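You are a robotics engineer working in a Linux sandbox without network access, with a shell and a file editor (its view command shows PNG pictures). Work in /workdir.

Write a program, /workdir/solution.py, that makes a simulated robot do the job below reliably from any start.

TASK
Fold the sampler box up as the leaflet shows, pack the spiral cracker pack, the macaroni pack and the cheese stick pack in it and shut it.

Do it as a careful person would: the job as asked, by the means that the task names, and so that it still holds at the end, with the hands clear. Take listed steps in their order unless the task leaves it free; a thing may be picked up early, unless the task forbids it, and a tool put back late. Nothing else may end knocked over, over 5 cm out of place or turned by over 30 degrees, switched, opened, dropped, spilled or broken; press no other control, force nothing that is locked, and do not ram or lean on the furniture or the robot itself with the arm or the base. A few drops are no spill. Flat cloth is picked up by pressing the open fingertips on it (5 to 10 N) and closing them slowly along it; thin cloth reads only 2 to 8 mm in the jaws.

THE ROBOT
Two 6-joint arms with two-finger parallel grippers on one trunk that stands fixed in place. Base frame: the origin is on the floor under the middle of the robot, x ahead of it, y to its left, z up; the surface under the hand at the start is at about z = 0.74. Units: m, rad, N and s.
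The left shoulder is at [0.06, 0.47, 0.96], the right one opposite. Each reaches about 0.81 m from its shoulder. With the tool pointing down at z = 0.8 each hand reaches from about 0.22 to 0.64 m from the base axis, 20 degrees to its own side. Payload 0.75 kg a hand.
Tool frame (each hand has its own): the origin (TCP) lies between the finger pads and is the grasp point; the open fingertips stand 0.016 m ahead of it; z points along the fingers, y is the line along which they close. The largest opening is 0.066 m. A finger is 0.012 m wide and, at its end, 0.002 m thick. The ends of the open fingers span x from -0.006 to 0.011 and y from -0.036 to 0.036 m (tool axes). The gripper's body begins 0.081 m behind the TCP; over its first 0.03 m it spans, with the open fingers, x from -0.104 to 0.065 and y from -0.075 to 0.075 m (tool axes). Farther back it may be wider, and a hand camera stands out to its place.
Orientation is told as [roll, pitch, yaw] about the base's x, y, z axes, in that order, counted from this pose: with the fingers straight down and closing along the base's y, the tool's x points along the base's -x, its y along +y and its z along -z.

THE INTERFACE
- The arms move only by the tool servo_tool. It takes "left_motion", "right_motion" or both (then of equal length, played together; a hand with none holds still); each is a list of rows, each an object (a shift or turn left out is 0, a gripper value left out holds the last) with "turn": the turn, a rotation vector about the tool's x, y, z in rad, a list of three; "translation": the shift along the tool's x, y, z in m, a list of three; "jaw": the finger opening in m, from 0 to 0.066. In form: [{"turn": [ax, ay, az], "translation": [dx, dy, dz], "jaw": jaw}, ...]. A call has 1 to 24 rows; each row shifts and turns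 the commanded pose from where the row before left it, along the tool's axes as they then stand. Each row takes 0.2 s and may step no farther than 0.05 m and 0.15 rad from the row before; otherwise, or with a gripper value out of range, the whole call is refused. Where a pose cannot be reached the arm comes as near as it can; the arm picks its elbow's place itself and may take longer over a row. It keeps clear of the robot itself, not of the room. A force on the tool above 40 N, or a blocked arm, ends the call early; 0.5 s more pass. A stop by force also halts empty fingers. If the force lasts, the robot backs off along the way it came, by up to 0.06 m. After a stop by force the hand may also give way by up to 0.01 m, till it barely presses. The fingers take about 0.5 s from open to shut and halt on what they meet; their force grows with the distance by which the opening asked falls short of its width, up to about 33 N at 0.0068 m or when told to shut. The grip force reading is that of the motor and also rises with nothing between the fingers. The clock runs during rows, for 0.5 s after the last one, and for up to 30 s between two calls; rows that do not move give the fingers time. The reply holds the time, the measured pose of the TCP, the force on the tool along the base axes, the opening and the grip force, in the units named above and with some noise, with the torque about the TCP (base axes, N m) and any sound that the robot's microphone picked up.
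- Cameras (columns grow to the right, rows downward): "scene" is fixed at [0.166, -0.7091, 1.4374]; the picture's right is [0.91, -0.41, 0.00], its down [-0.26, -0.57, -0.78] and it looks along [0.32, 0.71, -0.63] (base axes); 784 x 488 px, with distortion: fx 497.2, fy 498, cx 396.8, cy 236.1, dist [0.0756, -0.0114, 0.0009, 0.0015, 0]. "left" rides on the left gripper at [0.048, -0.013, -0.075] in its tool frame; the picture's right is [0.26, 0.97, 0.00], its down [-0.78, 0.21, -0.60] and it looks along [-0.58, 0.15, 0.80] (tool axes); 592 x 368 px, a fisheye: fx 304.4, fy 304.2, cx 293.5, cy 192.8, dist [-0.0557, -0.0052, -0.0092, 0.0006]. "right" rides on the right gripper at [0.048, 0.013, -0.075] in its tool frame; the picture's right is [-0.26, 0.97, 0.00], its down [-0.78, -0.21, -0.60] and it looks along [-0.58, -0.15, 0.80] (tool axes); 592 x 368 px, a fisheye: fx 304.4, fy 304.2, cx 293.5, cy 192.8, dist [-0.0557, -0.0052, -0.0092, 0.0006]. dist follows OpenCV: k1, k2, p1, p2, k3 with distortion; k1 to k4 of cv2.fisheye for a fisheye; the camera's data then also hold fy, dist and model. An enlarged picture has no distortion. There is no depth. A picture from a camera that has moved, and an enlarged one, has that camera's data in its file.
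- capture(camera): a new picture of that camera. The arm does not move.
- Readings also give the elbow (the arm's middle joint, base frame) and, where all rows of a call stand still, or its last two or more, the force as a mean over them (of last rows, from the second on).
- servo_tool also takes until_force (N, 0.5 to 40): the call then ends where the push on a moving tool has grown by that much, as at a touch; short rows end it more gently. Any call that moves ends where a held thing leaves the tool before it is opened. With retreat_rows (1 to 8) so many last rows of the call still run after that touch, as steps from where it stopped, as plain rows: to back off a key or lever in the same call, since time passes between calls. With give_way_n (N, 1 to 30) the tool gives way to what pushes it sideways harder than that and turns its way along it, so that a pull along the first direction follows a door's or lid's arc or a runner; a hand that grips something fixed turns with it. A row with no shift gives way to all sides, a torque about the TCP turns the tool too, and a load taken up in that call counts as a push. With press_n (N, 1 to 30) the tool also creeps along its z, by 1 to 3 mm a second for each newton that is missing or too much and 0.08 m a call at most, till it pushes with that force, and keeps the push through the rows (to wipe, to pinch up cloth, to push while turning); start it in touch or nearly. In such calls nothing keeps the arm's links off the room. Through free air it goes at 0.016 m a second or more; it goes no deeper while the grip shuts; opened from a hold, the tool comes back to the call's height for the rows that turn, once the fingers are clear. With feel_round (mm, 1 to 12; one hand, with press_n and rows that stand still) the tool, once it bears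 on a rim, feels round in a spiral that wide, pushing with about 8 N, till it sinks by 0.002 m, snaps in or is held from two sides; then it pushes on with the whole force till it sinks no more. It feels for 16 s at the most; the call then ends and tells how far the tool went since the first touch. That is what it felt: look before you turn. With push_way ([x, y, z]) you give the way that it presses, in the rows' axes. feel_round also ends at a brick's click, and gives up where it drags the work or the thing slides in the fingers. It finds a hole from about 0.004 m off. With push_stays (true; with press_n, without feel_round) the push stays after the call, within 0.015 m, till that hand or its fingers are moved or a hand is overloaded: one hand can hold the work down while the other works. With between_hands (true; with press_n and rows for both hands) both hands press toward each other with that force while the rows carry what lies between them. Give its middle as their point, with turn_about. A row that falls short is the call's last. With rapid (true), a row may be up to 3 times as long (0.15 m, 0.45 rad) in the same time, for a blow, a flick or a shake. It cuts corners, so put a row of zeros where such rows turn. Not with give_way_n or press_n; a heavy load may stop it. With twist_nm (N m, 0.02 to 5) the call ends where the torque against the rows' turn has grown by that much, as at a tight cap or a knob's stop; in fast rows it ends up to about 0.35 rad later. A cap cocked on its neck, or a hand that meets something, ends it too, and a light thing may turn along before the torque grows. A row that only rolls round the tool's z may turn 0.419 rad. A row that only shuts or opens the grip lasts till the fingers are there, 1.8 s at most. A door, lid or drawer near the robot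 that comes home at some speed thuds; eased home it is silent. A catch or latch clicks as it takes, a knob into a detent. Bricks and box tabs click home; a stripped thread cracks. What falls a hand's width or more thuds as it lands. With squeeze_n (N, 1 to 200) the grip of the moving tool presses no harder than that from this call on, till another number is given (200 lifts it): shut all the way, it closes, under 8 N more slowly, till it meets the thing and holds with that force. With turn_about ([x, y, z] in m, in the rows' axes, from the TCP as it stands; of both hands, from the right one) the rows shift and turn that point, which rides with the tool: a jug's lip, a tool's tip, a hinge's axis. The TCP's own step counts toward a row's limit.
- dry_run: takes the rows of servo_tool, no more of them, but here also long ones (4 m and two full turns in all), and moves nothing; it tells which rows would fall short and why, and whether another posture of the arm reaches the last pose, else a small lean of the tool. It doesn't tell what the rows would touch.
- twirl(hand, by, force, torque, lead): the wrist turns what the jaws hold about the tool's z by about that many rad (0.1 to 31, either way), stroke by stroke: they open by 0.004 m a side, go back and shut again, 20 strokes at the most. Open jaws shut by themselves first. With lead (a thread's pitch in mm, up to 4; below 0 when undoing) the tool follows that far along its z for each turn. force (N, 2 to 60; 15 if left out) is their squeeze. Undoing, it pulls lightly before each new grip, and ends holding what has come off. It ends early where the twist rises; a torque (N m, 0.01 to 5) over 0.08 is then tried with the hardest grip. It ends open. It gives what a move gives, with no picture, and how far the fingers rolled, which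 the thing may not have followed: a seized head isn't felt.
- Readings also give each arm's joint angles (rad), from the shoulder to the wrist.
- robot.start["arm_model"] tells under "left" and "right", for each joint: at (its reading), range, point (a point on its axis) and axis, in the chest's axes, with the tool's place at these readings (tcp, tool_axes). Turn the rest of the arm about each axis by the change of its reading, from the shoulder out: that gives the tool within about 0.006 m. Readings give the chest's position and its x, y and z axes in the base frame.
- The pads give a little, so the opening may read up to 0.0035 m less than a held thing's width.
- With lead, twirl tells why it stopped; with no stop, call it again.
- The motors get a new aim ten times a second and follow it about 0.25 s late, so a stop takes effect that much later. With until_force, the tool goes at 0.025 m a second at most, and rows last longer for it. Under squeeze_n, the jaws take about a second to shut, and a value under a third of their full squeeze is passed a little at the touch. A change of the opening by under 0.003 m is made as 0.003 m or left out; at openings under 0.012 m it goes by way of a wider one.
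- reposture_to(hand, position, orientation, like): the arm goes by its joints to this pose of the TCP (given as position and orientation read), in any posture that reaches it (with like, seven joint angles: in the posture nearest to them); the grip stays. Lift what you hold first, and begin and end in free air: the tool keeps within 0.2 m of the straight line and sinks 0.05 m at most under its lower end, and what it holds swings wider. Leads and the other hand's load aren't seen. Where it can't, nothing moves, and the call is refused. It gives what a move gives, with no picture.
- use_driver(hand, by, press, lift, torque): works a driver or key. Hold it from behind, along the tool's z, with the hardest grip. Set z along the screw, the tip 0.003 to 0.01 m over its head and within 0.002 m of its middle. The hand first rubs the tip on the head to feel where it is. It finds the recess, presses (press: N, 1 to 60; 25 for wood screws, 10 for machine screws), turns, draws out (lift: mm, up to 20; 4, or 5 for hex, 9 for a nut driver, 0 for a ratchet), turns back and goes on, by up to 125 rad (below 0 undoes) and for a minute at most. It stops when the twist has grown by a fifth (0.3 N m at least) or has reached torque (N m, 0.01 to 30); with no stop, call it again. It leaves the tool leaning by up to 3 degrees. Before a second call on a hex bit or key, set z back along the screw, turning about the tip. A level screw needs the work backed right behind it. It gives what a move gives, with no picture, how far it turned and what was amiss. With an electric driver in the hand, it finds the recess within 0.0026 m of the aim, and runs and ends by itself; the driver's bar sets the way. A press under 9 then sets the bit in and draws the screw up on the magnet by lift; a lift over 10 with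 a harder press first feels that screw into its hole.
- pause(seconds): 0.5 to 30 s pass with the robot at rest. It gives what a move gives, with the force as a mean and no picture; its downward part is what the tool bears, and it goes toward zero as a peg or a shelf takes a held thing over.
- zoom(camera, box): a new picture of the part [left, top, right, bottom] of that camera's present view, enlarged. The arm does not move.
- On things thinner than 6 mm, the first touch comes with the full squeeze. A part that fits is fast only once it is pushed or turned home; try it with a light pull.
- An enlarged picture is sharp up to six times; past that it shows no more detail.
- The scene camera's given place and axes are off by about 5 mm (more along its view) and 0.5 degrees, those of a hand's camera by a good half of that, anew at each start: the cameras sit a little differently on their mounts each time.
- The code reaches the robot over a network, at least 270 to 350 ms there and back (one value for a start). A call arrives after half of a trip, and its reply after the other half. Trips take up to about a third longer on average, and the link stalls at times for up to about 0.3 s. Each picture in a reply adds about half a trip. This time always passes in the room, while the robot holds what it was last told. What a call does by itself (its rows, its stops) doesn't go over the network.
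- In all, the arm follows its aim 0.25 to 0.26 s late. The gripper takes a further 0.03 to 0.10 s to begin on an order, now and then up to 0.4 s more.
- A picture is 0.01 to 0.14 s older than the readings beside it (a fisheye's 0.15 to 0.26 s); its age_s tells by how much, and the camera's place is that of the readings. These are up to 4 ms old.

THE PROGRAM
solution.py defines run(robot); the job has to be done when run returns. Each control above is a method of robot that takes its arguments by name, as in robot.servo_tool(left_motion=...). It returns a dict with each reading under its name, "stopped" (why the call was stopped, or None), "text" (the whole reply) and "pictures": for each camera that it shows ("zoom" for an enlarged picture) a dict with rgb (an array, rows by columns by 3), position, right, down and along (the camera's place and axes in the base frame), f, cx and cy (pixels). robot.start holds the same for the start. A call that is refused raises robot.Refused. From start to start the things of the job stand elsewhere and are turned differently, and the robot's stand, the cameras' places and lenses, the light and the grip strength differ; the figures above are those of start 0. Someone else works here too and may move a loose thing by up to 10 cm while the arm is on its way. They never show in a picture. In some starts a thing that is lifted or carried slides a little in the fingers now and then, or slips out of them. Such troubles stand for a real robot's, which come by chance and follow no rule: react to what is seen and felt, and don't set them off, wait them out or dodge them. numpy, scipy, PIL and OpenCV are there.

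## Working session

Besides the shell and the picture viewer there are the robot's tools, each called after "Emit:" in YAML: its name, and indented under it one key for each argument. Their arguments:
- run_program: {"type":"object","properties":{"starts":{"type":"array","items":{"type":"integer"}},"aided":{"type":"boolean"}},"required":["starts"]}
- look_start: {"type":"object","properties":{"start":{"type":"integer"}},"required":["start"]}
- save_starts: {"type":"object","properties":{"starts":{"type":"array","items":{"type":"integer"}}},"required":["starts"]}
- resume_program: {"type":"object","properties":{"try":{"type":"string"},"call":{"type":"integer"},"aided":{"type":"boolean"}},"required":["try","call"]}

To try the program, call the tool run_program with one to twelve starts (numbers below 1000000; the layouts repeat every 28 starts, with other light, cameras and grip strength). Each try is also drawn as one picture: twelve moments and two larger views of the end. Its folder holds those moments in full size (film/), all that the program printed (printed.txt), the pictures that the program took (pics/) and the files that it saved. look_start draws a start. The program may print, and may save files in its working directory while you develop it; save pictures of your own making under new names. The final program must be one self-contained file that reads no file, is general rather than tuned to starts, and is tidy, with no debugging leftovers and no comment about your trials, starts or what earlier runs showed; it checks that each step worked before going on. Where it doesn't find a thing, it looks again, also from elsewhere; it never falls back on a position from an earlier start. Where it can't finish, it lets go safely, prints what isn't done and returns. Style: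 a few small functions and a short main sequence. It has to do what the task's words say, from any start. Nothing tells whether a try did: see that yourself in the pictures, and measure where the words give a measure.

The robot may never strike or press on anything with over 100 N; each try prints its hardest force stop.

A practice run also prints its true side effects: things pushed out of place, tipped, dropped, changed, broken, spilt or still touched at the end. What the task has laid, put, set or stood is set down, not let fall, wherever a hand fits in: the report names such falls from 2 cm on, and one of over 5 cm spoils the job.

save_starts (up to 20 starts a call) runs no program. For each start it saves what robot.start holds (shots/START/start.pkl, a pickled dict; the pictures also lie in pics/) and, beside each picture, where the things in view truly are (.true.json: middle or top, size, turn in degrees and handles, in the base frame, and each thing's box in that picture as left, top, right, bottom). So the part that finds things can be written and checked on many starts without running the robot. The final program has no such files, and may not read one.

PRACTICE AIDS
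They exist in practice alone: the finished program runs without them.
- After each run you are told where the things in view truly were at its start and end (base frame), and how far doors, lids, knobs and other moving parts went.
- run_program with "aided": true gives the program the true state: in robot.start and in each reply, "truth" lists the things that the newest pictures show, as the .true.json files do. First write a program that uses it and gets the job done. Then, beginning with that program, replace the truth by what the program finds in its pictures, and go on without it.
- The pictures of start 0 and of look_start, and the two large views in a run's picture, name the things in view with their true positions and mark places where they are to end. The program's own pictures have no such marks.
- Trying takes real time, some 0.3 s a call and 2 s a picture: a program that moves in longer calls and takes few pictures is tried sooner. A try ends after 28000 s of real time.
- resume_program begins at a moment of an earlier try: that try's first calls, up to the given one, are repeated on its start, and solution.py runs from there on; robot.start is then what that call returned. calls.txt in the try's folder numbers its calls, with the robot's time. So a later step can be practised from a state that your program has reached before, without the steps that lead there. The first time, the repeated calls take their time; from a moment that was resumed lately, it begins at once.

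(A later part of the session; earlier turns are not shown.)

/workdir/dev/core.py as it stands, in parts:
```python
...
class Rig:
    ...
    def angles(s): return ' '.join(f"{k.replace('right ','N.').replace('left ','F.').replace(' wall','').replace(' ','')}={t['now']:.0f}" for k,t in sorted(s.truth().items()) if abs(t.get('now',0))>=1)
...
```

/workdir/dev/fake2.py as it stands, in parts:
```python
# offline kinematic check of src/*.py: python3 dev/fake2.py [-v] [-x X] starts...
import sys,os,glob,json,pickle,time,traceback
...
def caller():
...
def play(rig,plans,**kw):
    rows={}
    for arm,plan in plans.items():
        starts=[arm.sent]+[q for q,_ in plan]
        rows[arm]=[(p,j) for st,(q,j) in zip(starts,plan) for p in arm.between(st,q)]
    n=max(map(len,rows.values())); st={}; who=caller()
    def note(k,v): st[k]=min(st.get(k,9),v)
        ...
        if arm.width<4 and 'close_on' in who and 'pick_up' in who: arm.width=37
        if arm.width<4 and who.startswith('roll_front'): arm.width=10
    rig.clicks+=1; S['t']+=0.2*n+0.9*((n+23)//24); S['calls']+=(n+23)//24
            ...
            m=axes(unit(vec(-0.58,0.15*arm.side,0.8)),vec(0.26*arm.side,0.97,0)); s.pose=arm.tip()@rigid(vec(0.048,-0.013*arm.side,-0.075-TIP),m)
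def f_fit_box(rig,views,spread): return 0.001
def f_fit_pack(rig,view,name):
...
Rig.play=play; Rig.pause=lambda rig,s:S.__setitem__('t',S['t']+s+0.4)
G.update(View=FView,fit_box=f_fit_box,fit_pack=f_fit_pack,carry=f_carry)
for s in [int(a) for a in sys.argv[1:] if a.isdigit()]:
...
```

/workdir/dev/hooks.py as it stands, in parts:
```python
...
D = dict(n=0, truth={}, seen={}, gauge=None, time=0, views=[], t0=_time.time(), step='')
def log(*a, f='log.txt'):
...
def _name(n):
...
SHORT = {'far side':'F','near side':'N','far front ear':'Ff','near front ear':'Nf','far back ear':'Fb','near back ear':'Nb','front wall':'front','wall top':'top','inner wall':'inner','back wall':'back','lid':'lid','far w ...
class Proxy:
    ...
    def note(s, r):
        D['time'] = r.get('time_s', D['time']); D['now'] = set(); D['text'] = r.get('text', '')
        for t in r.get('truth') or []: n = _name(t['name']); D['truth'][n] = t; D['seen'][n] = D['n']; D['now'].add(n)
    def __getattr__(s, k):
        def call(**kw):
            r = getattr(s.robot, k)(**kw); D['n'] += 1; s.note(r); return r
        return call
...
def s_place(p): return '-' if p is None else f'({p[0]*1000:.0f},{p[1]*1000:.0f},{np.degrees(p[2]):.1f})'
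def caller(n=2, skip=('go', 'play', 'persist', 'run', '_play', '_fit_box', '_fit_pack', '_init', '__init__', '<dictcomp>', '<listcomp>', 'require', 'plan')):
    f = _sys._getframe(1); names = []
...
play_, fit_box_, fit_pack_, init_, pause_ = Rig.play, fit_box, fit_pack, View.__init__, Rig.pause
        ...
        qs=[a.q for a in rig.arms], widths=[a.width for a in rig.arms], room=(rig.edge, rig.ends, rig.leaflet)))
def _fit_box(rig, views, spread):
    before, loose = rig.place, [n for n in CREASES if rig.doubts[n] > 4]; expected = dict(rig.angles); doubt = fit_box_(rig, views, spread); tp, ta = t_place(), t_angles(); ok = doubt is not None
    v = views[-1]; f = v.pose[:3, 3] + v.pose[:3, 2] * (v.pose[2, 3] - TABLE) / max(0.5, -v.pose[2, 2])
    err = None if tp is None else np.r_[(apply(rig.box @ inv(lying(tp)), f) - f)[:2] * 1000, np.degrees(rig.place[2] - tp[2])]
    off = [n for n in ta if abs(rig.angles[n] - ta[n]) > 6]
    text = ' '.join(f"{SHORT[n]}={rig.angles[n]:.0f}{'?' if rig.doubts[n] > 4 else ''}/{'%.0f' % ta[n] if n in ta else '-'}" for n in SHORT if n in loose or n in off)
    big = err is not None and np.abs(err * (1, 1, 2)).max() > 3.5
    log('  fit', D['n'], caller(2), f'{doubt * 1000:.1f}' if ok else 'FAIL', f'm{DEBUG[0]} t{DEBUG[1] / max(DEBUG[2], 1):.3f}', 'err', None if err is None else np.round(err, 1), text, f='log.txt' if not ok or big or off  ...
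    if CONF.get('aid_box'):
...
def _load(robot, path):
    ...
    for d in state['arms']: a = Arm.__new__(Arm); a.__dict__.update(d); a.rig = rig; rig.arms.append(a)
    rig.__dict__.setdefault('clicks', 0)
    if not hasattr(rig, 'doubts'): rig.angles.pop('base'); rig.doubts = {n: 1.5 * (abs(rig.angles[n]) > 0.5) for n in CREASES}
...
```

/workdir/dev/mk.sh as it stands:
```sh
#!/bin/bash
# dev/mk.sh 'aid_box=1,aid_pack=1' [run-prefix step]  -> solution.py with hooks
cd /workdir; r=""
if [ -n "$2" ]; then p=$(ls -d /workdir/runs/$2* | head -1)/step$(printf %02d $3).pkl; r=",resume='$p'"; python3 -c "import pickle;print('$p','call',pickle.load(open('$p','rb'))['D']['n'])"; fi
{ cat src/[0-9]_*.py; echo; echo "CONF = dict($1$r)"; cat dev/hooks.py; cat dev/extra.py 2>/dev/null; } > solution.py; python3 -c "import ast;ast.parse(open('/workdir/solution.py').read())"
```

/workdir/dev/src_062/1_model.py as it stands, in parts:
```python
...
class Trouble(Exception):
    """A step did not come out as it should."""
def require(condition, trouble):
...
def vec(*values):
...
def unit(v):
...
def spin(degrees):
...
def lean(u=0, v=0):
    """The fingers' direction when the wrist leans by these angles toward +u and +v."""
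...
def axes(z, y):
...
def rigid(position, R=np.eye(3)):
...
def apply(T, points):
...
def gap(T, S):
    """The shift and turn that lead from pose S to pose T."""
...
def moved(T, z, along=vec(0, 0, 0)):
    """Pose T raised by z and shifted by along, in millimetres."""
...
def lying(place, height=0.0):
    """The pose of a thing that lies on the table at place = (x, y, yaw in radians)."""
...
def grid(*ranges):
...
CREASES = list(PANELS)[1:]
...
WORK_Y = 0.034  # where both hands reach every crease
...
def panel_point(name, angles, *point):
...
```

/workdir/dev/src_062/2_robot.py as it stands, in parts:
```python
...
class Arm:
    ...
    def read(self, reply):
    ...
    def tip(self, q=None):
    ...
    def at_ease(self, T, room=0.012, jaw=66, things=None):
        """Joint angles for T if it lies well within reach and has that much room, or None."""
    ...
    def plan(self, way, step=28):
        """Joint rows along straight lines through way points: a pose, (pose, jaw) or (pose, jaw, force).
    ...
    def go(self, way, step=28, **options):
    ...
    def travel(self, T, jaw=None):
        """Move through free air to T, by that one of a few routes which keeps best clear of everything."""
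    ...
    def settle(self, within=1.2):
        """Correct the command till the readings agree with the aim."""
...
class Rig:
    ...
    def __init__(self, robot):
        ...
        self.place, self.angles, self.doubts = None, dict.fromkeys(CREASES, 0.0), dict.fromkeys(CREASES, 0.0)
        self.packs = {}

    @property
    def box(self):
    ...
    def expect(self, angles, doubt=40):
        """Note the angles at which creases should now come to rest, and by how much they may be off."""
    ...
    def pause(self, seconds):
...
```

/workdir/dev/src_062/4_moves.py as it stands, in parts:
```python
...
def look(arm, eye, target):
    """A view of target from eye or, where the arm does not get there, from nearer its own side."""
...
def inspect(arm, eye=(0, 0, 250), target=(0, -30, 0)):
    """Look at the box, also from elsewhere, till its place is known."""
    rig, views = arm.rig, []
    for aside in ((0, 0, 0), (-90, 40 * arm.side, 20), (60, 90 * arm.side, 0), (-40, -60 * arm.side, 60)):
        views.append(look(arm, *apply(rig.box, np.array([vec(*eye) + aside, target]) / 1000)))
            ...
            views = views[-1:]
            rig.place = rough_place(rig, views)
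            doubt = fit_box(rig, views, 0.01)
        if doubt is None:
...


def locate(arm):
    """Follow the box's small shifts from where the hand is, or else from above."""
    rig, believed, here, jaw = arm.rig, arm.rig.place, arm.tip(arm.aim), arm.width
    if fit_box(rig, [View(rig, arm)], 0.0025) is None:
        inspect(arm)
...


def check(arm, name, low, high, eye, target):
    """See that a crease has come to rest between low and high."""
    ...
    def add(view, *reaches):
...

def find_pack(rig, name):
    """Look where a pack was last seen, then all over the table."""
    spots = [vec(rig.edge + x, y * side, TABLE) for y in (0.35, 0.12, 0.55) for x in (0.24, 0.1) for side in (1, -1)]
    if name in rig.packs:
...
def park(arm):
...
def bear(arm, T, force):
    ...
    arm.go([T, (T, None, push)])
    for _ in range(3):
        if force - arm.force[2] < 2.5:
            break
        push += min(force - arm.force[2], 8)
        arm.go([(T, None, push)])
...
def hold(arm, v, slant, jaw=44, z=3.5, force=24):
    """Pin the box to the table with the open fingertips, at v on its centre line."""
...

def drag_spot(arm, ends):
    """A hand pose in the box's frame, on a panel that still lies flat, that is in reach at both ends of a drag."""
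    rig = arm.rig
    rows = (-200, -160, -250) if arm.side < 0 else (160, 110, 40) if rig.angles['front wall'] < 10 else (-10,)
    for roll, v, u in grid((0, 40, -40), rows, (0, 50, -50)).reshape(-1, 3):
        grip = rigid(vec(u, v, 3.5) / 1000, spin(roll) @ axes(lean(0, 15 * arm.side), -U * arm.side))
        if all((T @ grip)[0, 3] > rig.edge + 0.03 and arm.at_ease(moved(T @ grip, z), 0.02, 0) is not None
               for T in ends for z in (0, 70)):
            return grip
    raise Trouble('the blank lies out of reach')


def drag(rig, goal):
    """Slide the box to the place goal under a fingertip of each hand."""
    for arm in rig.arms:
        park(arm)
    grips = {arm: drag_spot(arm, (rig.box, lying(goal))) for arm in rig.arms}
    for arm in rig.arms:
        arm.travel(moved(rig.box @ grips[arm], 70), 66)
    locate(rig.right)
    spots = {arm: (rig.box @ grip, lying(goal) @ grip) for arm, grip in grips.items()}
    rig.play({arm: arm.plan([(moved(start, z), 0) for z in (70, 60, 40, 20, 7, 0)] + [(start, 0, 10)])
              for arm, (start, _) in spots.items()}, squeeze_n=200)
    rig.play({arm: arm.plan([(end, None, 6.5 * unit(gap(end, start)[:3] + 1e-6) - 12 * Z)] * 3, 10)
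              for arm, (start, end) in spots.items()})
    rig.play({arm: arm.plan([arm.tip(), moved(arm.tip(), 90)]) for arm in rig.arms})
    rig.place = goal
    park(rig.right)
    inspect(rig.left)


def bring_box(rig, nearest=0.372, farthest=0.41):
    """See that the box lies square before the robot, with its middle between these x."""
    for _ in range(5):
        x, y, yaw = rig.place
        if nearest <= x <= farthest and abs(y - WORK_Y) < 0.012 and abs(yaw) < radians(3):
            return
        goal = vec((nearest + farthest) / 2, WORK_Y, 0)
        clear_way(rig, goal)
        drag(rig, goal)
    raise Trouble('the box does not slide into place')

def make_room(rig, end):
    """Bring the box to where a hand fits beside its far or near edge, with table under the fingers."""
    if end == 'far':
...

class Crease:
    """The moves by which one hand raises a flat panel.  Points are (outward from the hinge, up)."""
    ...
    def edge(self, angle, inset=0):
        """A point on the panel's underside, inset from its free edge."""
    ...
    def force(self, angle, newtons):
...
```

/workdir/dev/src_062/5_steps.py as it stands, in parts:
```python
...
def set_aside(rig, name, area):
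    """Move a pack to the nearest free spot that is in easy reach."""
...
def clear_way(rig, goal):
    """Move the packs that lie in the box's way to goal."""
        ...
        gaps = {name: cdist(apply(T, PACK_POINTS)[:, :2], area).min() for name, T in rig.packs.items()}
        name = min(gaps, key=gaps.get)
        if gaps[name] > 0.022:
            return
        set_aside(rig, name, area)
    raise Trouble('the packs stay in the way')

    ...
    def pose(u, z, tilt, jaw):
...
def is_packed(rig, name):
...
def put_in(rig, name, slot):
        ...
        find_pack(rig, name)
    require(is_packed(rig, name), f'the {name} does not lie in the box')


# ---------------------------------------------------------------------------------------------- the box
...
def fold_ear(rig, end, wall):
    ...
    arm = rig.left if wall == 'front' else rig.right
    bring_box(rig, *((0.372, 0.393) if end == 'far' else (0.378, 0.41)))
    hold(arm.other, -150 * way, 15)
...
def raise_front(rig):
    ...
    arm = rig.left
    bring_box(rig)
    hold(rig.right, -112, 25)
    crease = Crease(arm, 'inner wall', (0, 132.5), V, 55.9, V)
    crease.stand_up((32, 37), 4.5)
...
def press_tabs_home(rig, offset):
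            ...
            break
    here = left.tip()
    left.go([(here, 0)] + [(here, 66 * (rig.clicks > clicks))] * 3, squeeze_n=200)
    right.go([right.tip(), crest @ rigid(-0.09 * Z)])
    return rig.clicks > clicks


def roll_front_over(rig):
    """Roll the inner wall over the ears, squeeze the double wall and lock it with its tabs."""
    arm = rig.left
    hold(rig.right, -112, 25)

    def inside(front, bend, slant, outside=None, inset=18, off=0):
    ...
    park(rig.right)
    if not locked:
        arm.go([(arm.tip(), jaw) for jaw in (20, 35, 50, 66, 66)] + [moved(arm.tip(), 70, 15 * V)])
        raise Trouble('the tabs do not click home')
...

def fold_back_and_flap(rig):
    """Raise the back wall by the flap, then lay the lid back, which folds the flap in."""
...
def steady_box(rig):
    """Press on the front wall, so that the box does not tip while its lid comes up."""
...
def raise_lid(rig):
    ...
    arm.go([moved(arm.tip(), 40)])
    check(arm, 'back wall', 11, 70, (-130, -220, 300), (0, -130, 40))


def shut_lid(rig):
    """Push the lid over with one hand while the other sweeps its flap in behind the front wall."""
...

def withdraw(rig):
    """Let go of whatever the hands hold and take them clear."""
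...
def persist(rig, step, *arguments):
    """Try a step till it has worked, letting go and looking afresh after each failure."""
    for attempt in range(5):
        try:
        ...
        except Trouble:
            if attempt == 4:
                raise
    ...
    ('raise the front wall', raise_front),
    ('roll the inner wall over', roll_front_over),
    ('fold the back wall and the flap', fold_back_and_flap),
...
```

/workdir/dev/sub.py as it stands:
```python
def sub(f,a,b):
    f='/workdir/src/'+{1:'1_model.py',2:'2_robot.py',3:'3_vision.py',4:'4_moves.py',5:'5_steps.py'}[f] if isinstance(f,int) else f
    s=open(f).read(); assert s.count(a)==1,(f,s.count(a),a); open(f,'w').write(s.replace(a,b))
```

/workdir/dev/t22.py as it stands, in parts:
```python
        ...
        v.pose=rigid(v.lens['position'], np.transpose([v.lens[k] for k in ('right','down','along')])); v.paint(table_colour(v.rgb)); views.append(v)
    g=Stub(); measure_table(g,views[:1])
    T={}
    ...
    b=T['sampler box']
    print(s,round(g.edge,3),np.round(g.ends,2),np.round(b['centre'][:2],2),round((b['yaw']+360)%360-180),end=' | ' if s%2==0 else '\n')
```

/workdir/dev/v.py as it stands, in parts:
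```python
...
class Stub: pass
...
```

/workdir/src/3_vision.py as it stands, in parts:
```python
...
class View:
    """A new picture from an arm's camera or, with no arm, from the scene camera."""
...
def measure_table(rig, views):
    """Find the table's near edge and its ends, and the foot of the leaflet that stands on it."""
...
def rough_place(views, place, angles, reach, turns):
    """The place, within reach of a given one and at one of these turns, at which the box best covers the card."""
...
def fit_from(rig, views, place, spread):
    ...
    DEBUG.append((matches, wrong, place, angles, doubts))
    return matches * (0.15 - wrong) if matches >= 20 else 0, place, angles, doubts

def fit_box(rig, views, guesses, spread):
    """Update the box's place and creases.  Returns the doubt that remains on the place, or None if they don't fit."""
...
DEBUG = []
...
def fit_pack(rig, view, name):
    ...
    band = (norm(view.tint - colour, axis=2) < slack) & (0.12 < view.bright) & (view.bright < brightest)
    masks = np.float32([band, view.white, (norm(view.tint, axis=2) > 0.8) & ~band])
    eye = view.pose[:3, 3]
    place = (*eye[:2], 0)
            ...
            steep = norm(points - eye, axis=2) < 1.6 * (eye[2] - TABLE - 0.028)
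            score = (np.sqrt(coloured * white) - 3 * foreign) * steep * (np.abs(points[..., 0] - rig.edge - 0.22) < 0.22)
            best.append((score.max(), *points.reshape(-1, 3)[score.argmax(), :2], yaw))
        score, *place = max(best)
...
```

```bash
cd /workdir && python3 - <<'E'
import sys; sys.path.insert(0,'dev')
from sub import sub
sub(3,'return matches * (0.15 - wrong) if','return matches * (0.12 - wrong) if')
sub(3,'''            score = (np.sqrt(coloured * white) - 3 * foreign) * steep * (np.abs(points[..., 0] - rig.edge - 0.22) < 0.22)
''','''            on_table = (np.abs(points[..., :2] - (rig.edge + 0.22, np.mean(rig.ends))) < (0.22, 0.64)).all(-1)
            score = (np.sqrt(coloured * white) - 3 * foreign) * (steep & on_table)
''')
sub(3,'''    masks = np.float32([band, view.white, (norm(view.tint, axis=2) > 0.8) & ~band])
''','''    masks = np.float32([band, view.white, ((norm(view.tint, axis=2) > 0.8) & ~band) + view.white / 3])
''')
s=open('src/4_moves.py').read()
a=s.index('    rig, views = arm.rig, []\n    for aside'); b=s.index('def locate')
s=s[:a]+'''    rig, views, guess = arm.rig, [], arm.rig.place
    for aside in ((0, 0, 0), (-90, 40 * arm.side, 20), (60, 90 * arm.side, 0), (-40, -60 * arm.side, 60)):
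        view = look(arm, *apply(lying(guess), np.array([vec(*eye) + aside, target]) / 1000))
        guess = rough_place([view], rig.place, rig.angles, 0.13, np.arange(-30, 31, 5))
        guess = rough_place([view], guess, rig.angles, 0.04, np.arange(-6, 7, 2))
        doubt = fit_box(rig, views + [view], (rig.place, guess), 0.01)
        if doubt is None:
            views = []
        elif doubt < 0.0016:
            return
        else:
            views, guess = views + [view], rig.place
    rig.expect({name: rig.angles[name] for name in CREASES if rig.doubts[name] and name != 'wall top'})
    raise Trouble('the box cannot be made out')


'''+s[b:]
open('src/4_moves.py','w').write(s)
sub(4,'if fit_box(rig, [View(rig, arm)], 0.0025) is None:','if fit_box(rig, [View(rig, arm)], [rig.place], 0.0025) is None:')
sub(4,'rig.place = rough_place(rig, views)\n    measure_table','rig.place = rough_place(views, vec(0.42, 0.05, 0), rig.angles, 0.32, np.arange(-60, 61, 3))\n    measure_table')
sub(4,'''    for _ in range(3):
        if force - arm.force[2] < 2.5:
''','''    for _ in range(3):
        require(gap(T, arm.tip())[2] < 0.011, 'the fingers find nothing to press on')
        if force - arm.force[2] < 2.5:
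''')
s=open('src/4_moves.py').read()
a=s.index('def drag_spot'); b=s.index('class Crease')
s=s[:a]+'''def drag_spot(arm, ends):
    """A hand pose in the box's frame, on a panel that still lies flat, that is in reach at both ends of a drag."""
    rig = arm.rig
    if rig.packed:
        rows = [-110] if arm.side > 0 else [-250]
    else:
        rows = (-200, -160, -250) if arm.side < 0 else (160, 110, 40) if rig.angles['front wall'] < 10 else [-10]
    for roll, v, u in grid((0, 40, -40), rows, (0, 50, -50)).reshape(-1, 3):
        grip = rigid(vec(u, v, 3.5) / 1000, spin(roll) @ axes(lean(0, 15 * arm.side), -U * arm.side))
        if all((T @ grip)[0, 3] > rig.edge + 0.02 and arm.at_ease(moved(T @ grip, z), 0.02, 0) is not None
               for T in ends for z in (0, 70)):
            return grip
    raise Trouble('the box lies out of reach')


def drag(rig, goal):
    """Slide the box to the place goal under a fingertip of each hand."""
    for arm in rig.arms:
        park(arm)
    grips = {arm: drag_spot(arm, (rig.box, lying(goal))) for arm in rig.arms}
    for arm in rig.arms:
        arm.travel(moved(rig.box @ grips[arm], 70), 66)
    locate(rig.right)
    spots = {arm: (rig.box @ grip, lying(goal) @ grip) for arm, grip in grips.items()}
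    rig.play({arm: arm.plan([(moved(start, z), 0) for z in (70, 60, 40, 20, 7, 0)] + [(start, 0, 10)])
              for arm, (start, _) in spots.items()}, squeeze_n=200)
    plans = {}
    for arm, (start, end) in spots.items():
        push = np.clip(21 - 0.65 * arm.force[2], 5, 12) * (0.55 * unit(gap(end, start)[:3] + 1e-6) - Z)
        plans[arm] = arm.plan([(start, None, push * Z)] + [(end, None, push)] * 3, 10)
    rig.play(plans)
    rig.play({arm: arm.plan([arm.tip(), moved(arm.tip(), 90)]) for arm in rig.arms})
    rig.place = goal
    park(rig.right)
    inspect(rig.left)


def bring_box(rig, nearest=0.372, farthest=0.41, inset=0.04, toward=0, slack=1):
    """See that the box lies square before the robot, its middle between these x and inset from the table's edge.

    Where the edge keeps it far out, it also goes toward the left or right hand, whichever has to reach across.
    """
    nearest = max(nearest, rig.edge + inset)
    farthest = max(farthest, nearest + 0.02)
    middle = (nearest + farthest) / 2
    goal = vec(middle, WORK_Y + toward * max(0, middle - 0.4), 0)
    for _ in range(5):
        if (np.abs(rig.place - goal) < slack * vec(farthest - middle, 0.012, radians(3))).all():
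            return
        clear_way(rig, goal)
        drag(rig, goal)
    raise Trouble('the box does not slide into place')


def make_room(rig, end, toward):
    """Bring the box to where a hand fits beside its far or near edge, with table under the fingers."""
    if end == 'far':
        farthest = min(0.393, rig.leaflet[0] - 0.175)
        bring_box(rig, min(0.372, farthest - 0.02), farthest, toward=1.5)
    else:
        bring_box(rig, 0.38, inset=0.088, toward=toward)


'''+s[b:]
open('src/4_moves.py','w').write(s)
sub(5,"    make_room(rig, end)\n    hold(rig.right, -50","    make_room(rig, end, 0)\n    hold(rig.right, -50")
sub(5,"    make_room(rig, end)\n    hold(rig.left, -126","    make_room(rig, end, 0.8)\n    hold(rig.left, -126")
sub(5,"bring_box(rig, *((0.372, 0.393) if end == 'far' else (0.378, 0.41)))","bring_box(rig, *((0.372, 0.393) if end == 'far' else (0.378, 0.41)), toward=0.5 * way)")
sub(5,"    bring_box(rig)\n    hold(rig.right, -112, 25)\n    crease","    bring_box(rig, inset=0.065, toward=0.4)\n    hold(rig.right, -112, 25)\n    crease")
sub(5,"    bring_box(rig)\n    hold(rig.left, -10, 20, 66)","    bring_box(rig, toward=-0.5)\n    hold(rig.left, -10, 20, 66)")
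sub(5,"    bring_box(rig)\n    steady_box(rig)","    bring_box(rig, slack=2.5)\n    steady_box(rig)")
sub(5,"check(arm, 'back wall', 11, 70,","check(arm, 'back wall', 8, 70,")
sub(2,"        self.packs = {}\n","        self.packs, self.packed = {}, set()\n")
sub(5,'''        name = min(gaps, key=gaps.get)
        if gaps[name] > 0.022:
            return
        set_aside(rig, name, area)
''','''        in_the_way = [name for name in sorted(gaps, key=gaps.get) if gaps[name] < 0.022 and name not in rig.packed]
        if not in_the_way:
            return
        set_aside(rig, in_the_way[0], area)
''')
sub(5,'''    find_pack(rig, name)
    if not is_packed(rig, name):
''','''    bring_box(rig, inset=0.05, slack=2 if rig.packed else 1.3)
    find_pack(rig, name)
    if not is_packed(rig, name):
''')
sub(5,'''does not lie in the box')
''','''does not lie in the box')
    rig.packed.add(name)
''')
sub(5,'''    here = left.tip()
    left.go([(here, 0)] + [(here, 66 * (rig.clicks > clicks))] * 3, squeeze_n=200)
    right.go([right.tip(), crest @ rigid(-0.09 * Z)])
    return''','''    left.go([(left.tip(), 0)], squeeze_n=200)
    right.go([right.tip(), crest @ rigid(-0.09 * Z)])
    return''')
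s=open('src/5_steps.py').read()
s=s.replace('''def roll_front_over(rig):
    """Roll the inner wall over the ears, squeeze the double wall and lock it with its tabs."""
    arm = rig.left
    hold(rig.right, -112, 25)
''','''def roll_inner_wall(rig):
    """Roll the inner wall over the ears, squeeze the double wall and lock it with its tabs."""
    arm = rig.left
    bring_box(rig, inset=0.065, toward=0.4, slack=1.3)
    hold(rig.right, -112, 25)
''')
a=s.index("    if not locked:\n"); b=s.index('def fold_back_and_flap')
s=s[:a]+'''    arm.go([(arm.tip(), jaw) for jaw in (20, 35, 50, 66, 66)] + [moved(arm.tip(), 70, 15 * V * (not locked))])
    if locked:
        rig.expect({'wall top': 90, 'inner wall': 90}, 1.5)
        rig.expect({'front wall': 89.5})


def lock_front(rig):
    """Lock the double front wall.  It stays upright only when its tabs are home."""
    if rig.angles['front wall'] < 80:
        roll_inner_wall(rig)
    check(rig.left, 'front wall', 80, 102, (0, 20, 230), (0, 30, 0))
    rig.expect(dict.fromkeys(('front wall', 'wall top', 'inner wall', 'far front ear', 'near front ear'), 90), 1.5)


'''+s[b:]
s=s.replace("('roll the inner wall over', roll_front_over)","('roll the inner wall over', lock_front)")
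a=s.index('def shut_lid'); b=s.index('def withdraw')
s=s[:a]+'''def behind_lid(rig, back, lid, off=0):
    """The pose of the shut fingers on the outside of the lid, near its free edge."""
    reach, slant = (np.interp(back + lid, (6, 30), ends) for ends in ((267, 252), (45, 55)))
    point = panel_point('lid', {'back wall': back, 'lid': lid}, 0, -reach, -3 - off)
    return rig.pose(point, lean(0, 0.17 * lid - slant), U)


def tuck_flap(rig):
    """Push the lid over with one hand while the other sweeps its flap in behind the front wall."""
    left, right = rig.arms
    steady_box(rig)

    def sweeping(v, z, slant, newtons=0):
        return rig.pose((0, v, z), lean(0, slant), -U), None, rig.box[:3, 1] * -newtons

    back, lid = max(6, rig.angles['back wall'] - 14), np.clip(rig.angles['lid'] - 5, 0, 45)
    start = behind_lid(rig, back, lid)
    clear = moved(start, 15, -60 * V)
    right.travel(moved(clear, 90), 0)
    rig.expect({'back wall': 89, 'lid': 92, 'flap': 88})
    right.go([clear, moved(start, 0, -35 * V), start])
    right.go([behind_lid(rig, angle, lid) for angle in np.linspace(back, 90, 12)] +
             [behind_lid(rig, 90, angle) for angle in np.linspace(lid, 50, 8)])
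    left.holds = None
    left.go([left.tip(), sweeping(80, 62, 35), sweeping(108, 64, 18)])
    right.go([behind_lid(rig, 90, angle) for angle in np.linspace(50, 72, 5)])
    left.settle()
    right.settle()
    for ways in (np.linspace((100, 65, 18, 71), (66, 65, 18, 63), 8)[[*range(8), 7, 7]],
                 np.linspace((66, 65, 18, 65), (68, 60, 26, 74), 6), np.linspace((68, 60, 26, 76), (74, 60, 32, 82), 4)):
        rig.play({left: left.plan([sweeping(v, z, slant, 2.5) for v, z, slant, _ in ways]),
                  right: right.plan([behind_lid(rig, 90, angle) for *_, angle in ways])})
    left.go([sweeping(85, 62, 32), sweeping(115, 100, 32)])


def shut_lid(rig):
    arm, slope = rig.right, lambda: 180 - rig.angles['back wall'] - rig.angles['lid']
    if slope() > 12:
        tuck_flap(rig)
    else:
        arm.travel(behind_lid(rig, 90, 70), 0)
    down = behind_lid(rig, 90, 90, -0.5)
    arm.go([behind_lid(rig, 90, 85), down, down])
    require(gap(arm.tip(), down)[2] < 0.012, 'the lid does not go down')
    arm.settle()
    rig.pause(6)
    park(arm)
    rig.expect({'back wall': 89, 'lid': 92})
    inspect(rig.left, (-130, 30, 190), (0, 10, 30))
    require(slope() < 4, f'the lid stands open by {slope():.0f} degrees')


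'''+s[b:]
s=s.replace('for attempt in range(5):','for attempt in range(6):').replace('if attempt == 4:','if attempt == 5:')
open('src/5_steps.py','w').write(s)

h=open('dev/hooks.py').read()
h=h.replace('def _fit_box(rig, views, spread):','def _fit_box(rig, views, guesses, spread):').replace('fit_box_(rig, views, spread)','fit_box_(rig, views, guesses, spread)')
h=h.replace("f'm{DEBUG[0]} t{DEBUG[1] / max(DEBUG[2], 1):.3f}'","' '.join(f'm{d[0]} w{d[1]:.2f}' for d in DEBUG)")
h=h.replace("off = [n for n in ta if abs(rig.angles[n] - ta[n]) > 6]","off = [n for n in ta if abs(rig.angles[n] - ta[n]) > 8 and rig.doubts[n] <= 4]")
h=h.replace("rig.__dict__.setdefault('clicks', 0)","rig.__dict__.setdefault('clicks', 0); rig.__dict__.setdefault('packed', set())")
h=h.replace("""        for t in r.get('truth') or []: n =""","""        for t in r.get('truth') or []:
            n = _name(t['name']); o = D['truth'].get(n)
            if o and n not in SHORT and norm(vec(*o['centre']) - t['centre']) > 0.015 and not any(k in caller(4) for k in ('carry', 'drag', 'push_outward')): log('  MOVED', D['n'], n, caller(3), np.round(o['centre'], 3), np.round(t['centre'], 3), round(t['yaw'] - o['yaw']), 'seen at', D['seen'][n])
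        for t in r.get('truth') or []: n =""")
h=h.replace("'go', 'play', 'persist',","'note', 'call', 'go', 'play', 'persist',")
open('dev/hooks.py','w').write(h)
f=open('dev/fake2.py').read().replace('def f_fit_box(rig,views,spread)','def f_fit_box(rig,views,guesses,spread)').replace('G.update(View=FView,','G.update(rough_place=lambda v,p,*a:p,View=FView,').replace("who.startswith('roll_front')","who.startswith('roll_inner')")
open('dev/fake2.py','w').write(f)
E
cat dev/t19.py | cut -c1-220; dev/fa.sh | grep -v "lplat=0.007\|lroom=0.012\|llim=0.0[56]" | grep -v "lhands=0.00[78] *$" | grep -B1 -v START | grep -v "^--" | head -50
```

```text
import sys,time; sys.path.insert(0,'/workdir/dev')
import v; from v import *
for run in sys.argv[1:]:
    for r in records(run):
        if r['gauge'] is None or not('pick_up' in r['who'] or 'find_pack' in r['who'] or 'carry' in r['who'] or r['i']%3==0): continue
        view=make(r); g=rig_for(r); o=[]; t=time.time()
        for name in LABELS:
            fit_pack(g,view,name); s,T=v.DEBUG; S=t_pack(r,name)
            e=None if S is None else gap(inv(S)@T,np.eye(4))
            if e is not None and norm(e[:2])<0.03: o.append(f"{name[:3]} {s:.2f} [{e[0]*1000:.0f} {e[1]*1000:.0f} {np.degrees(e[5]):.0f}]")
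            elif s>0.2: o.append(f"{name[:3]} {s:.2f} FALSE{'' if S is not None else '?'}")
            elif S is not None and norm(S[:3,3]-view.pose[:3,3])<0.33: o.append(f'{name[:3]} missed')
        if o: print(run[-1],r['i'],r['who'].split('<')[1][:8],' | '.join(o))
print(time.time()-t)
START 1
 put macaroni in | carry:1218<set_aside<put_in lroom=-0.003
 put macaroni in | travel:382<carry<set_aside lroom=0.005
START 4
 put spiral cracker in | carry:1218<set_aside<put_in lroom=0.002
START 13
 put spiral cracker in | carry:1218<set_aside<put_in lroom=0.01
START 20
 fold near back ear in | travel:382<look<inspect rlim=0.075
 fold far wing in | press:990<hold<fold_wing llim=0.077
 fold near wing in | lift:967<park<drag llim=0.034
 put spiral cracker in | set_down:1208<carry<put_in llim=0.073
 put spiral cracker in | set_down:1209<carry<put_in llim=0.073
START 22
 fold far side up | drag:1040<bring_box<make_room rlim=0.052
START 27
 fold near back ear in | travel:382<look<inspect rlim=0.074
 fold far wing in | press:990<hold<fold_wing llim=0.077
 fold near wing in | lift:967<park<drag llim=0.034
 put spiral cracker in | set_down:1208<carry<put_in llim=0.074
 put spiral cracker in | set_down:1209<carry<put_in llim=0.074
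```

```bash
cd /workdir && python3 - <<'E'
s=open('dev/t22.py').read()
s=s.replace("g=Stub(); measure_table(g,views[:1])","g=Stub(); measure_table(g,views); p=rough_place(views,vec(.42,.05,0),dict.fromkeys(CREASES,0),.32,np.arange(-60,61,3))")
s=s.replace("np.round(b['centre'][:2],2),round((b['yaw']+360)%360-180)","np.round((p[:2]-b['centre'][:2])*1000),round(np.degrees(p[2])-((b['yaw']+360)%360-180))").replace("s%2==0","s%3<2")
open('dev/t22.py','w').write(s)
E
(python3 dev/t22.py > /tmp/a.txt 2>&1 & python3 dev/t19.py 062_start1 062_start11 062_start24 > /tmp/b.txt 2>&1; wait); cat /tmp/a.txt; echo; python3 - <<'E'
import re
L=open('/tmp/b.txt').read().split('\n'); T=[];F=[]
for l in L:
    for m in re.finditer(r'(\w{3}) (\d\.\d\d) (\[[^\]]*\]|FALSE\??)',l):
        (F if 'FALSE' in m[3] else T).append((float(m[2]),l[:14],m[1],m[3]))
print(len(T),[t for t in sorted(T) if 'pick' in t[1] or 'find' in t[1]][:14]); print(sorted(F)[::-1][:10])
E
```

```text
0 0.246 [-0.65  0.65] [ 6. 11.] 2 | 1 0.306 [-0.68  0.61] [0. 5.] 1 | 2 0.228 [-0.7  0.6] [ 0. -5.] -3
3 0.302 [-0.77  0.53] [ 5. -1.] -1 | 4 0.296 [-0.58  0.71] [-17.   6.] -1 | 5 0.29 [-0.6   0.69] [-12.  -5.] 0
6 0.224 [-0.77  0.52] [ 7. -5.] -1 | 7 0.206 [-0.7  0.6] [ 0. -4.] 2 | 8 0.176 [-0.68  0.62] [0. 4.] 1
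9 0.258 [-0.64  0.66] [1. 5.] 0 | 10 0.29 [-0.66  0.63] [5. 5.] 2 | 11 0.22 [-0.61  0.69] [24.  4.] -1
12 0.254 [-0.64  0.66] [-3. 14.] 0 | 13 0.25 [-0.76  0.53] [  1. -11.] 2 | 14 0.3 [-0.76  0.54] [-13.  -5.] 1
15 0.27 [-0.76  0.53] [-14.  -3.] 2 | 16 0.198 [-0.76  0.54] [-2. -9.] 0 | 17 0.3 [-0.57  0.72] [-12.   7.] -2
18 0.302 [-0.72  0.58] [  8. -14.] 3 | 19 0.296 [-0.66  0.64] [-3. -8.] -2 | 20 0.31 [-0.74  0.56] [12. -6.] 0
21 0.206 [-0.8  0.5] [11.  1.] 0 | 22 0.298 [-0.61  0.69] [ -3. -14.] 0 | 23 0.25 [-0.65  0.65] [-3.  1.] 0
24 0.198 [-0.76  0.54] [-4. -5.] 4 | 25 0.242 [-0.76  0.54] [ 3. -0.] 0 | 26 0.266 [-0.7  0.6] [ 13. -12.] 1
27 0.354 [-0.74  0.56] [-1.  5.] -2 | 
115 [(0.0, '1 25 find_pac ', 'mac', '[-24 -11 26]'), (0.05, '1 30 find_pac ', 'che', '[-3 -2 -10]'), (0.06, '1 106 find_pac', 'mac', '[18 -18 -126]'), (0.07, '1 108 find_pac', 'mac', '[-28 -10 139]'), (0.07, '4 22 find_pac ', 'spi', '[0 1 -15]'), (0.11, '1 121 find_pac', 'che', '[2 -2 4]'), (0.14, '1 131 find_pac', 'che', '[3 -2 4]'), (0.15, '4 24 find_pac ', 'spi', '[-2 -5 -3]'), (0.16, '1 101 find_pac', 'mac', '[-4 -1 -1]'), (0.18, '1 120 find_pac', 'che', '[2 -1 -4]'), (0.19, '1 130 find_pac', 'che', '[1 -1 -4]'), (0.21, '1 25 find_pac ', 'mac', '[2 -1 9]'), (0.22, '1 122 find_pac', 'che', '[12 5 9]'), (0.23, '1 22 find_pac ', 'spi', '[2 -1 -1]')]
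[(0.55, '1 97 carry spi', 'che', 'FALSE'), (0.52, '1 33 find_pac ', 'spi', 'FALSE'), (0.49, '1 85 carry spi', 'spi', 'FALSE'), (0.46, '4 99 carry spi', 'che', 'FALSE'), (0.45, '4 94 carry spi', 'mac', 'FALSE'), (0.45, '4 89 carry spi', 'spi', 'FALSE'), (0.44, '1 124 put_in s', 'spi', 'FALSE'), (0.43, '4 102 inspect ', 'che', 'FALSE'), (0.41, '1 92 carry spi', 'mac', 'FALSE'), (0.39, '1 92 find_pac ', 'spi', 'FALSE')]
```

```bash
cd /workdir && python3 - <<'E'
import re
L=open('/tmp/b.txt').read().split('\n'); T=[]
for l in L:
    for m in re.finditer(r'(\w{3}) (\d\.\d\d) (\[[^\]]*\])',l): T.append((float(m[2]),' '.join(l.split()[:3]),m[1],m[3]))
for t in sorted(T):
    if ('pick' in t[1] or 'find' in t[1]) and 0.4<t[0]<0.72: print(*t,end=' ; ')
print(); print(sorted(t[0] for t in T if 'pick' in t[1]))
E
dev/mk.sh 'aid_box=0,aid_pack=0'
```

```text
0.43 1 22 find_pac spi [-1 -0 -3] ; 0.43 1 96 find_pac che [8 -2 -13] ; 0.45 1 94 find_pac spi [-5 1 -81] ; 0.51 1 103 find_pac spi [1 -0 -15] ; 0.51 1 112 find_pac spi [-7 9 -61] ; 0.51 1 28 find_pac che [-4 -2 -7] ; 0.55 1 101 find_pac che [3 1 0] ; 0.55 1 95 find_pac che [2 -1 -1] ; 0.56 1 33 find_pac che [-0 -1 -0] ; 0.57 1 101 find_pac che [0 -2 -1] ; 0.58 1 117 find_pac che [1 -2 -3] ; 0.58 1 127 find_pac che [0 -2 -4] ; 0.58 1 26 find_pac che [2 -2 -2] ; 0.58 1 29 find_pac che [1 -2 -4] ; 0.58 1 90 find_pac mac [-2 1 0] ; 0.59 1 106 find_pac che [0 -1 -4] ; 0.59 1 112 find_pac che [0 -2 -4] ; 0.59 1 118 find_pac che [2 -2 -1] ; 0.59 1 137 find_pac che [0 -2 -4] ; 0.59 1 24 find_pac che [1 -2 -3] ; 0.59 1 95 find_pac che [1 -3 0] ; 0.59 4 105 find_pac spi [-2 0 -8] ; 0.59 4 23 find_pac che [3 0 1] ; 0.59 4 24 find_pac mac [-3 2 -1] ; 0.59 4 92 find_pac mac [-1 2 -2] ; 0.6 1 107 find_pac che [3 -1 -1] ; 0.6 1 113 find_pac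 che [4 -2 -1] ; 0.6 1 128 find_pac che [3 -2 -1] ; 0.6 4 26 find_pac mac [-3 -0 1] ; 0.61 1 138 find_pac che [3 -2 -1] ; 0.61 4 97 find_pac che [-1 0 -1] ; 0.62 4 87 find_pac mac [1 -0 2] ; 0.62 4 96 find_pac spi [0 1 -3] ; 0.63 4 38 find_pac mac [1 -1 9] ; 0.64 1 106 find_pac spi [6 5 -6] ; 0.65 1 108 find_pac spi [5 4 -5] ; 0.66 1 99 find_pac spi [1 -1 -0] ; 0.67 4 22 find_pac mac [-2 -0 -1] ; 0.67 4 25 find_pac che [-1 -1 -4] ; 0.7 1 110 find_pac mac [13 -11 -5] ; 0.71 1 27 find_pac mac [-0 1 -6] ; 0.71 1 94 find_pac mac [-1 -1 -5] ; 0.71 4 91 find_pac spi [0 -0 1] ; 
[]
```

```bash
cd /workdir && python3 - <<'E'
import sys; sys.path.insert(0,'dev')
from sub import sub
sub(3,"((norm(view.tint, axis=2) > 0.8) & ~band) + view.white / 3])","(norm(view.tint, axis=2) > 0.8) & ~band])")
E
sed -i 's/g=rig_for(r); o=\[\]/g=rig_for(r); g.ends=(g.ends[1]-1.3,g.ends[1]); o=[]/' dev/t19.py
(python3 dev/t19.py 062_start11  > /tmp/a.txt 2>&1 & python3 dev/t19.py 062_start1 062_start24 > /tmp/b.txt 2>&1; wait); python3 - <<'E'
import re
L=(open('/tmp/b.txt').read()+open('/tmp/a.txt').read()).split('\n'); T=[];F=[]
for l in L:
    for m in re.finditer(r'(\w{3}) (\d\.\d\d) (\[[^\]]*\]|FALSE\??)',l): (F if 'FALSE' in m[3] else T).append((float(m[2]),' '.join(l.split()[:3]),m[1],m[3]))
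for t in sorted(T):
    if 0.45<t[0]<0.66: print(*t,end=' ; ')
print(); print(sorted(F)[::-1][:8])
E
dev/mk.sh 'aid_box=0,aid_pack=0'
```

```text
0.48 1 102 find_pac che [12 1 43] ; 0.5 1 26 find_pac che [8 -0 -0] ; 0.5 4 36 inspect spi [12 -1 14] ; 0.52 1 84 put_in mac [0 4 -5] ; 0.52 1 96 find_pac che [12 0 40] ; 0.55 1 112 find_pac spi [-8 5 -77] ; 0.57 1 31 find_pac spi [-0 -1 -0] ; 0.6 1 116 find_pac che [-18 -18 91] ; 0.61 1 105 find_pac che [-17 -18 95] ; 0.64 1 106 find_pac spi [6 5 -6] ; 0.65 1 120 find_pac che [2 -2 0] ; 0.65 4 91 find_pac mac [-11 -0 -19] ; 
[(0.75, '1 97 carry', 'che', 'FALSE'), (0.73, '4 99 carry', 'che', 'FALSE'), (0.73, '4 102 inspect', 'che', 'FALSE'), (0.69, '1 85 carry', 'spi', 'FALSE'), (0.68, '1 92 carry', 'mac', 'FALSE'), (0.65, '4 89 carry', 'spi', 'FALSE'), (0.64, '4 94 carry', 'mac', 'FALSE'), (0.63, '4 63 roll_fro', 'mac', 'FALSE')]
```

Emit:
run_program:
  starts: [20,55,39,29,4,7,21,25]
  aided: true

```text
start 20: the program crashed; ended at 0 s after 1 calls; force stops 0; side effects: none; picture: runs/063_start20/film.png
truly, at the start (base frame, m): sampler box middle [0.488, 0.056, 0.741], turned 162.0 degrees; spiral cracker pack middle [0.636, 0.332, 0.754], turned -15.0 degrees; sampler box inside top [0.488, 0.054, 0.743], turned 162.0 degrees; macaroni pack middle [0.457, 0.359, 0.754], turned -73.0 degrees; cheese stick pack middle [0.549, -0.431, 0.754], turned 154.0 degrees; sampler box right back ear middle [0.349, -0.012, 0.741], turned to 0.0 degrees (shut 90.0, open 0.0); sampler box right lid wing middle [0.327, -0.116, 0.741], turned to 0.0 degrees (shut 90.0, open 0.0); sampler box right front ear middle [0.414, 0.193, 0.741], turned to -0.0 degrees (shut 90.0, open 0.0); sampler box inner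 wall middle [0.538, 0.213, 0.741], turned to -0.0 degrees (shut 90.0, open 0.0); sampler box lid middle [0.425, -0.143, 0.741], turned to -0.0 degrees (shut 90.0, open 0.0); sampler box right side middle [0.381, 0.09, 0.741], turned to -0.0 degrees (shut 90.0, open 0.0); sampler box back wall middle [0.456, -0.046, 0.741], turned to -0.0 degrees (shut 90.0, open 0.0); sampler box wall top middle [0.53, 0.186, 0.741], turned to -0.0 degrees (shut 90.0, open 0.0); sampler box front wall middle [0.521, 0.158, 0.741], turned to -0.0 degrees (shut 90.0, open 0.0); sampler box lid flap middle [0.395, -0.236, 0.741], turned to 0.0 degrees (shut 90.0, open 0.0); sampler box left lid wing middle [0.52, -0.177, 0.741], turned to 0.0 degrees (shut 90.0, open 0.0)
truly, at the end (base frame, m): sampler box middle [0.488, 0.056, 0.741], turned 162.0 degrees; spiral cracker pack middle [0.636, 0.332, 0.754], turned -15.0 degrees; sampler box inside top [0.488, 0.054, 0.743], turned 162.0 degrees; macaroni pack middle [0.457, 0.359, 0.754], turned -73.0 degrees; cheese stick pack middle [0.549, -0.431, 0.754], turned 154.0 degrees; sampler box right back ear middle [0.349, -0.012, 0.741], turned to 0.0 degrees (shut 90.0, open 0.0); sampler box right lid wing middle [0.327, -0.116, 0.741], turned to 0.0 degrees (shut 90.0, open 0.0); sampler box right front ear middle [0.414, 0.193, 0.741], turned to -0.0 degrees (shut 90.0, open 0.0); sampler box lid middle [0.425, -0.143, 0.741], turned to -0.0 degrees (shut 90.0, open 0.0); sampler box inner wall middle [0.538, 0.213, 0.741], turned to -0.0 degrees (shut 90.0, open 0.0); sampler box right side middle [0.381, 0.09, 0.741], turned to -0.0 degrees (shut 90.0, open 0.0); sampler box back wall middle [0.456, -0.046, 0.741], turned to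 -0.0 degrees (shut 90.0, open 0.0); sampler box wall top middle [0.53, 0.186, 0.741], turned to -0.0 degrees (shut 90.0, open 0.0); sampler box front wall middle [0.521, 0.158, 0.741], turned to -0.0 degrees (shut 90.0, open 0.0); sampler box lid flap middle [0.395, -0.236, 0.741], turned to 0.0 degrees (shut 90.0, open 0.0); sampler box left lid wing middle [0.52, -0.177, 0.741], turned to 0.0 degrees (shut 90.0, open 0.0)
truly, parts that move: sampler box right back ear turns from 90 (shut) to 0 (open) degrees: 0 at the start, 0 to 0 on the way, 0 at the end; sampler box right lid wing turns from 90 (shut) to 0 (open) degrees: 0 at the start, 0 to 0 on the way, 0 at the end; sampler box right front ear turns from 90 (shut) to 0 (open) degrees: -0 at the start, -0 to -0 on the way, -0 at the end; sampler box inner wall turns from 90 (shut) to 0 (open) degrees: -0 at the start, -0 to -0 on the way, -0 at the end; sampler box lid turns from 90 (shut) to 0 (open) degrees: -0 at the start, -0 to -0 on the way, -0 at the end; sampler box right side turns from 90 (shut) to 0 (open) degrees: -0 at the start, -0 to -0 on the way, -0 at the end; sampler box back wall turns from 90 (shut) to 0 (open) degrees: -0 at the start, -0 to -0 on the way, -0 at the end; sampler box wall top turns from 90 (shut) to 0 (open) degrees: -0 at the start, -0 to -0 on the way, -0 at the end
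Traceback (most recent call last):
  File "solution.py", line 1746, in run
    persist(rig, step, *arguments)
    ~~~~~~~^^^^^^^^^^^^^^^^^^^^^^^
  File "solution.py", line 1593, in persist
    return step(rig, *arguments)
  File "solution.py", line 1724, in traced
    try: return step(rig, *a)
                ~~~~^^^^^^^^^
  File "solution.py", line 910, in survey
    views = [View(rig), View(rig, rig.left), View(rig, rig.right)]
             ~~~~^^^^^
  File "solution.py", line 1684, in _init
    init_(view, rig, arm); view.n = D['n']
    ~~~~~^^^^^^^^^^^^^^^^
  File "solution.py", line 505, in __init__
    self.lens = rig.robot.capture(camera=name)['pictures'][name]
                ~~~~~~~~~~~~~~~~~^^^^^^^^^^^^^
  File "solution.py", line 1649, in call
    r = getattr(s.robot, k)(**kw); D['n'] += 1; s.note(r); return r
                                                ~~~~~~^^^
  File "solution.py", line 1645, in note
    if o and n not in SHORT and norm(vec(*o['centre']) - t['centre']) > 0.015 and not any(k in caller(4) for k in ('carry', 'drag', 'push_outward')): log('  MOVED', D['n'], n, caller(3), np.round(o['centre'], 3), np.round(t['centre'], 3), round(t['yaw'] - o['yaw']), 'seen at', D['seen'][n])
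                                          ~^^^^^^^^^^
KeyError: 'centre'

start 55: the program crashed; ended at 1 s after 1 calls; force stops 0; side effects: none; picture: runs/063_start55/film.png
truly, at the start (base frame, m): sampler box middle [0.477, -0.015, 0.741], turned -178.0 degrees; spiral cracker pack middle [0.449, 0.251, 0.754], turned 140.0 degrees; sampler box inside top [0.477, -0.017, 0.743], turned -178.0 degrees; macaroni pack middle [0.691, 0.204, 0.754], turned 102.0 degrees; cheese stick pack middle [0.573, -0.386, 0.754], turned -72.0 degrees; sampler box right front ear middle [0.361, 0.089, 0.741], turned to -0.0 degrees (shut 90.0, open 0.0); sampler box inner wall middle [0.471, 0.15, 0.741], turned to -0.0 degrees (shut 90.0, open 0.0); sampler box wall top middle [0.472, 0.121, 0.741], turned to -0.0 degrees (shut 90.0, open 0.0); sampler box front wall middle [0.473, 0.092, 0.741], turned to -0.0 degrees (shut 90.0, open 0.0); sampler box right back ear middle [0.368, -0.125, 0.741], turned to 0.0 degrees (shut 90.0, open 0.0); sampler box right side middle [0.365, -0.019, 0.741], turned to -0.0 degrees (shut 90.0, open 0.0); sampler box right lid wing middle [0.382, -0.231, 0.741], turned to 0.0 degrees (shut 90.0, open 0.0); sampler box left front ear middle [0.585, 0.096, 0.741], turned to -0.0 degrees (shut 90.0, open 0.0); sampler box back wall middle [0.48, -0.122, 0.741], turned to -0.0 degrees (shut 90.0, open 0.0); sampler box lid middle [0.484, -0.224, 0.741], turned to 0.0 degrees (shut 90.0, open 0.0); sampler box left side middle [0.589, -0.011, 0.741], turned to 0.0 degrees (shut 90.0, open 0.0)
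truly, at the end (base frame, m): sampler box middle [0.477, -0.015, 0.741], turned -178.0 degrees; spiral cracker pack middle [0.449, 0.251, 0.754], turned 140.0 degrees; sampler box inside top [0.477, -0.017, 0.743], turned -178.0 degrees; macaroni pack middle [0.691, 0.204, 0.754], turned 102.0 degrees; cheese stick pack middle [0.573, -0.386, 0.754], turned -72.0 degrees; sampler box right front ear middle [0.361, 0.089, 0.741], turned to -0.0 degrees (shut 90.0, open 0.0); sampler box inner wall middle [0.471, 0.15, 0.741], turned to -0.0 degrees (shut 90.0, open 0.0); sampler box wall top middle [0.472, 0.121, 0.741], turned to -0.0 degrees (shut 90.0, open 0.0); sampler box front wall middle [0.473, 0.092, 0.741], turned to -0.0 degrees (shut 90.0, open 0.0); sampler box right back ear middle [0.368, -0.125, 0.741], turned to 0.0 degrees (shut 90.0, open 0.0); sampler box right side middle [0.365, -0.019, 0.741], turned to -0.0 degrees (shut 90.0, open 0.0); sampler box right lid wing middle [0.382, -0.231, 0.741], turned to 0.0 degrees (shut 90.0, open 0.0); sampler box left front ear middle [0.585, 0.096, 0.741], turned to -0.0 degrees (shut 90.0, open 0.0); sampler box back wall middle [0.48, -0.122, 0.741], turned to -0.0 degrees (shut 90.0, open 0.0); sampler box lid middle [0.484, -0.224, 0.741], turned to 0.0 degrees (shut 90.0, open 0.0); sampler box left side middle [0.589, -0.011, 0.741], turned to 0.0 degrees (shut 90.0, open 0.0)
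truly, parts that move: sampler box right front ear turns from 90 (shut) to 0 (open) degrees: -0 at the start, -0 to -0 on the way, -0 at the end; sampler box inner wall turns from 90 (shut) to 0 (open) degrees: -0 at the start, -0 to -0 on the way, -0 at the end; sampler box wall top turns from 90 (shut) to 0 (open) degrees: -0 at the start, -0 to -0 on the way, -0 at the end; sampler box front wall turns from 90 (shut) to 0 (open) degrees: -0 at the start, -0 to -0 on the way, -0 at the end; sampler box right back ear turns from 90 (shut) to 0 (open) degrees: 0 at the start, 0 to 0 on the way, 0 at the end; sampler box right side turns from 90 (shut) to 0 (open) degrees: -0 at the start, -0 to -0 on the way, -0 at the end; sampler box right lid wing turns from 90 (shut) to 0 (open) degrees: 0 at the start, 0 to 0 on the way, 0 at the end; sampler box left front ear turns from 90 (shut) to 0 (open) degrees: -0 at the start, -0 to -0 on the way, -0 at the end
Traceback (most recent call last):
  File "solution.py", line 1746, in run
    persist(rig, step, *arguments)
    ~~~~~~~^^^^^^^^^^^^^^^^^^^^^^^
  File "solution.py", line 1593, in persist
    return step(rig, *arguments)
  File "solution.py", line 1724, in traced
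    try: return step(rig, *a)
                ~~~~^^^^^^^^^
  File "solution.py", line 910, in survey
    views = [View(rig), View(rig, rig.left), View(rig, rig.right)]
             ~~~~^^^^^
  File "solution.py", line 1684, in _init
    init_(view, rig, arm); view.n = D['n']
    ~~~~~^^^^^^^^^^^^^^^^
  File "solution.py", line 505, in __init__
    self.lens = rig.robot.capture(camera=name)['pictures'][name]
                ~~~~~~~~~~~~~~~~~^^^^^^^^^^^^^
  File "solution.py", line 1649, in call
    r = getattr(s.robot, k)(**kw); D['n'] += 1; s.note(r); return r
                                                ~~~~~~^^^
  File "solution.py", line 1645, in note
    if o and n not in SHORT and norm(vec(*o['centre']) - t['centre']) > 0.015 and not any(k in caller(4) for k in ('carry', 'drag', 'push_outward')): log('  MOVED', D['n'], n, caller(3), np.round(o['centre'], 3), np.round(t['centre'], 3), round(t['yaw'] - o['yaw']), 'seen at', D['seen'][n])
                                          ~^^^^^^^^^^
KeyError: 'centre'

start 39: the program crashed; ended at 0 s after 1 calls; force stops 0; side effects: none; picture: runs/063_start39/film.png
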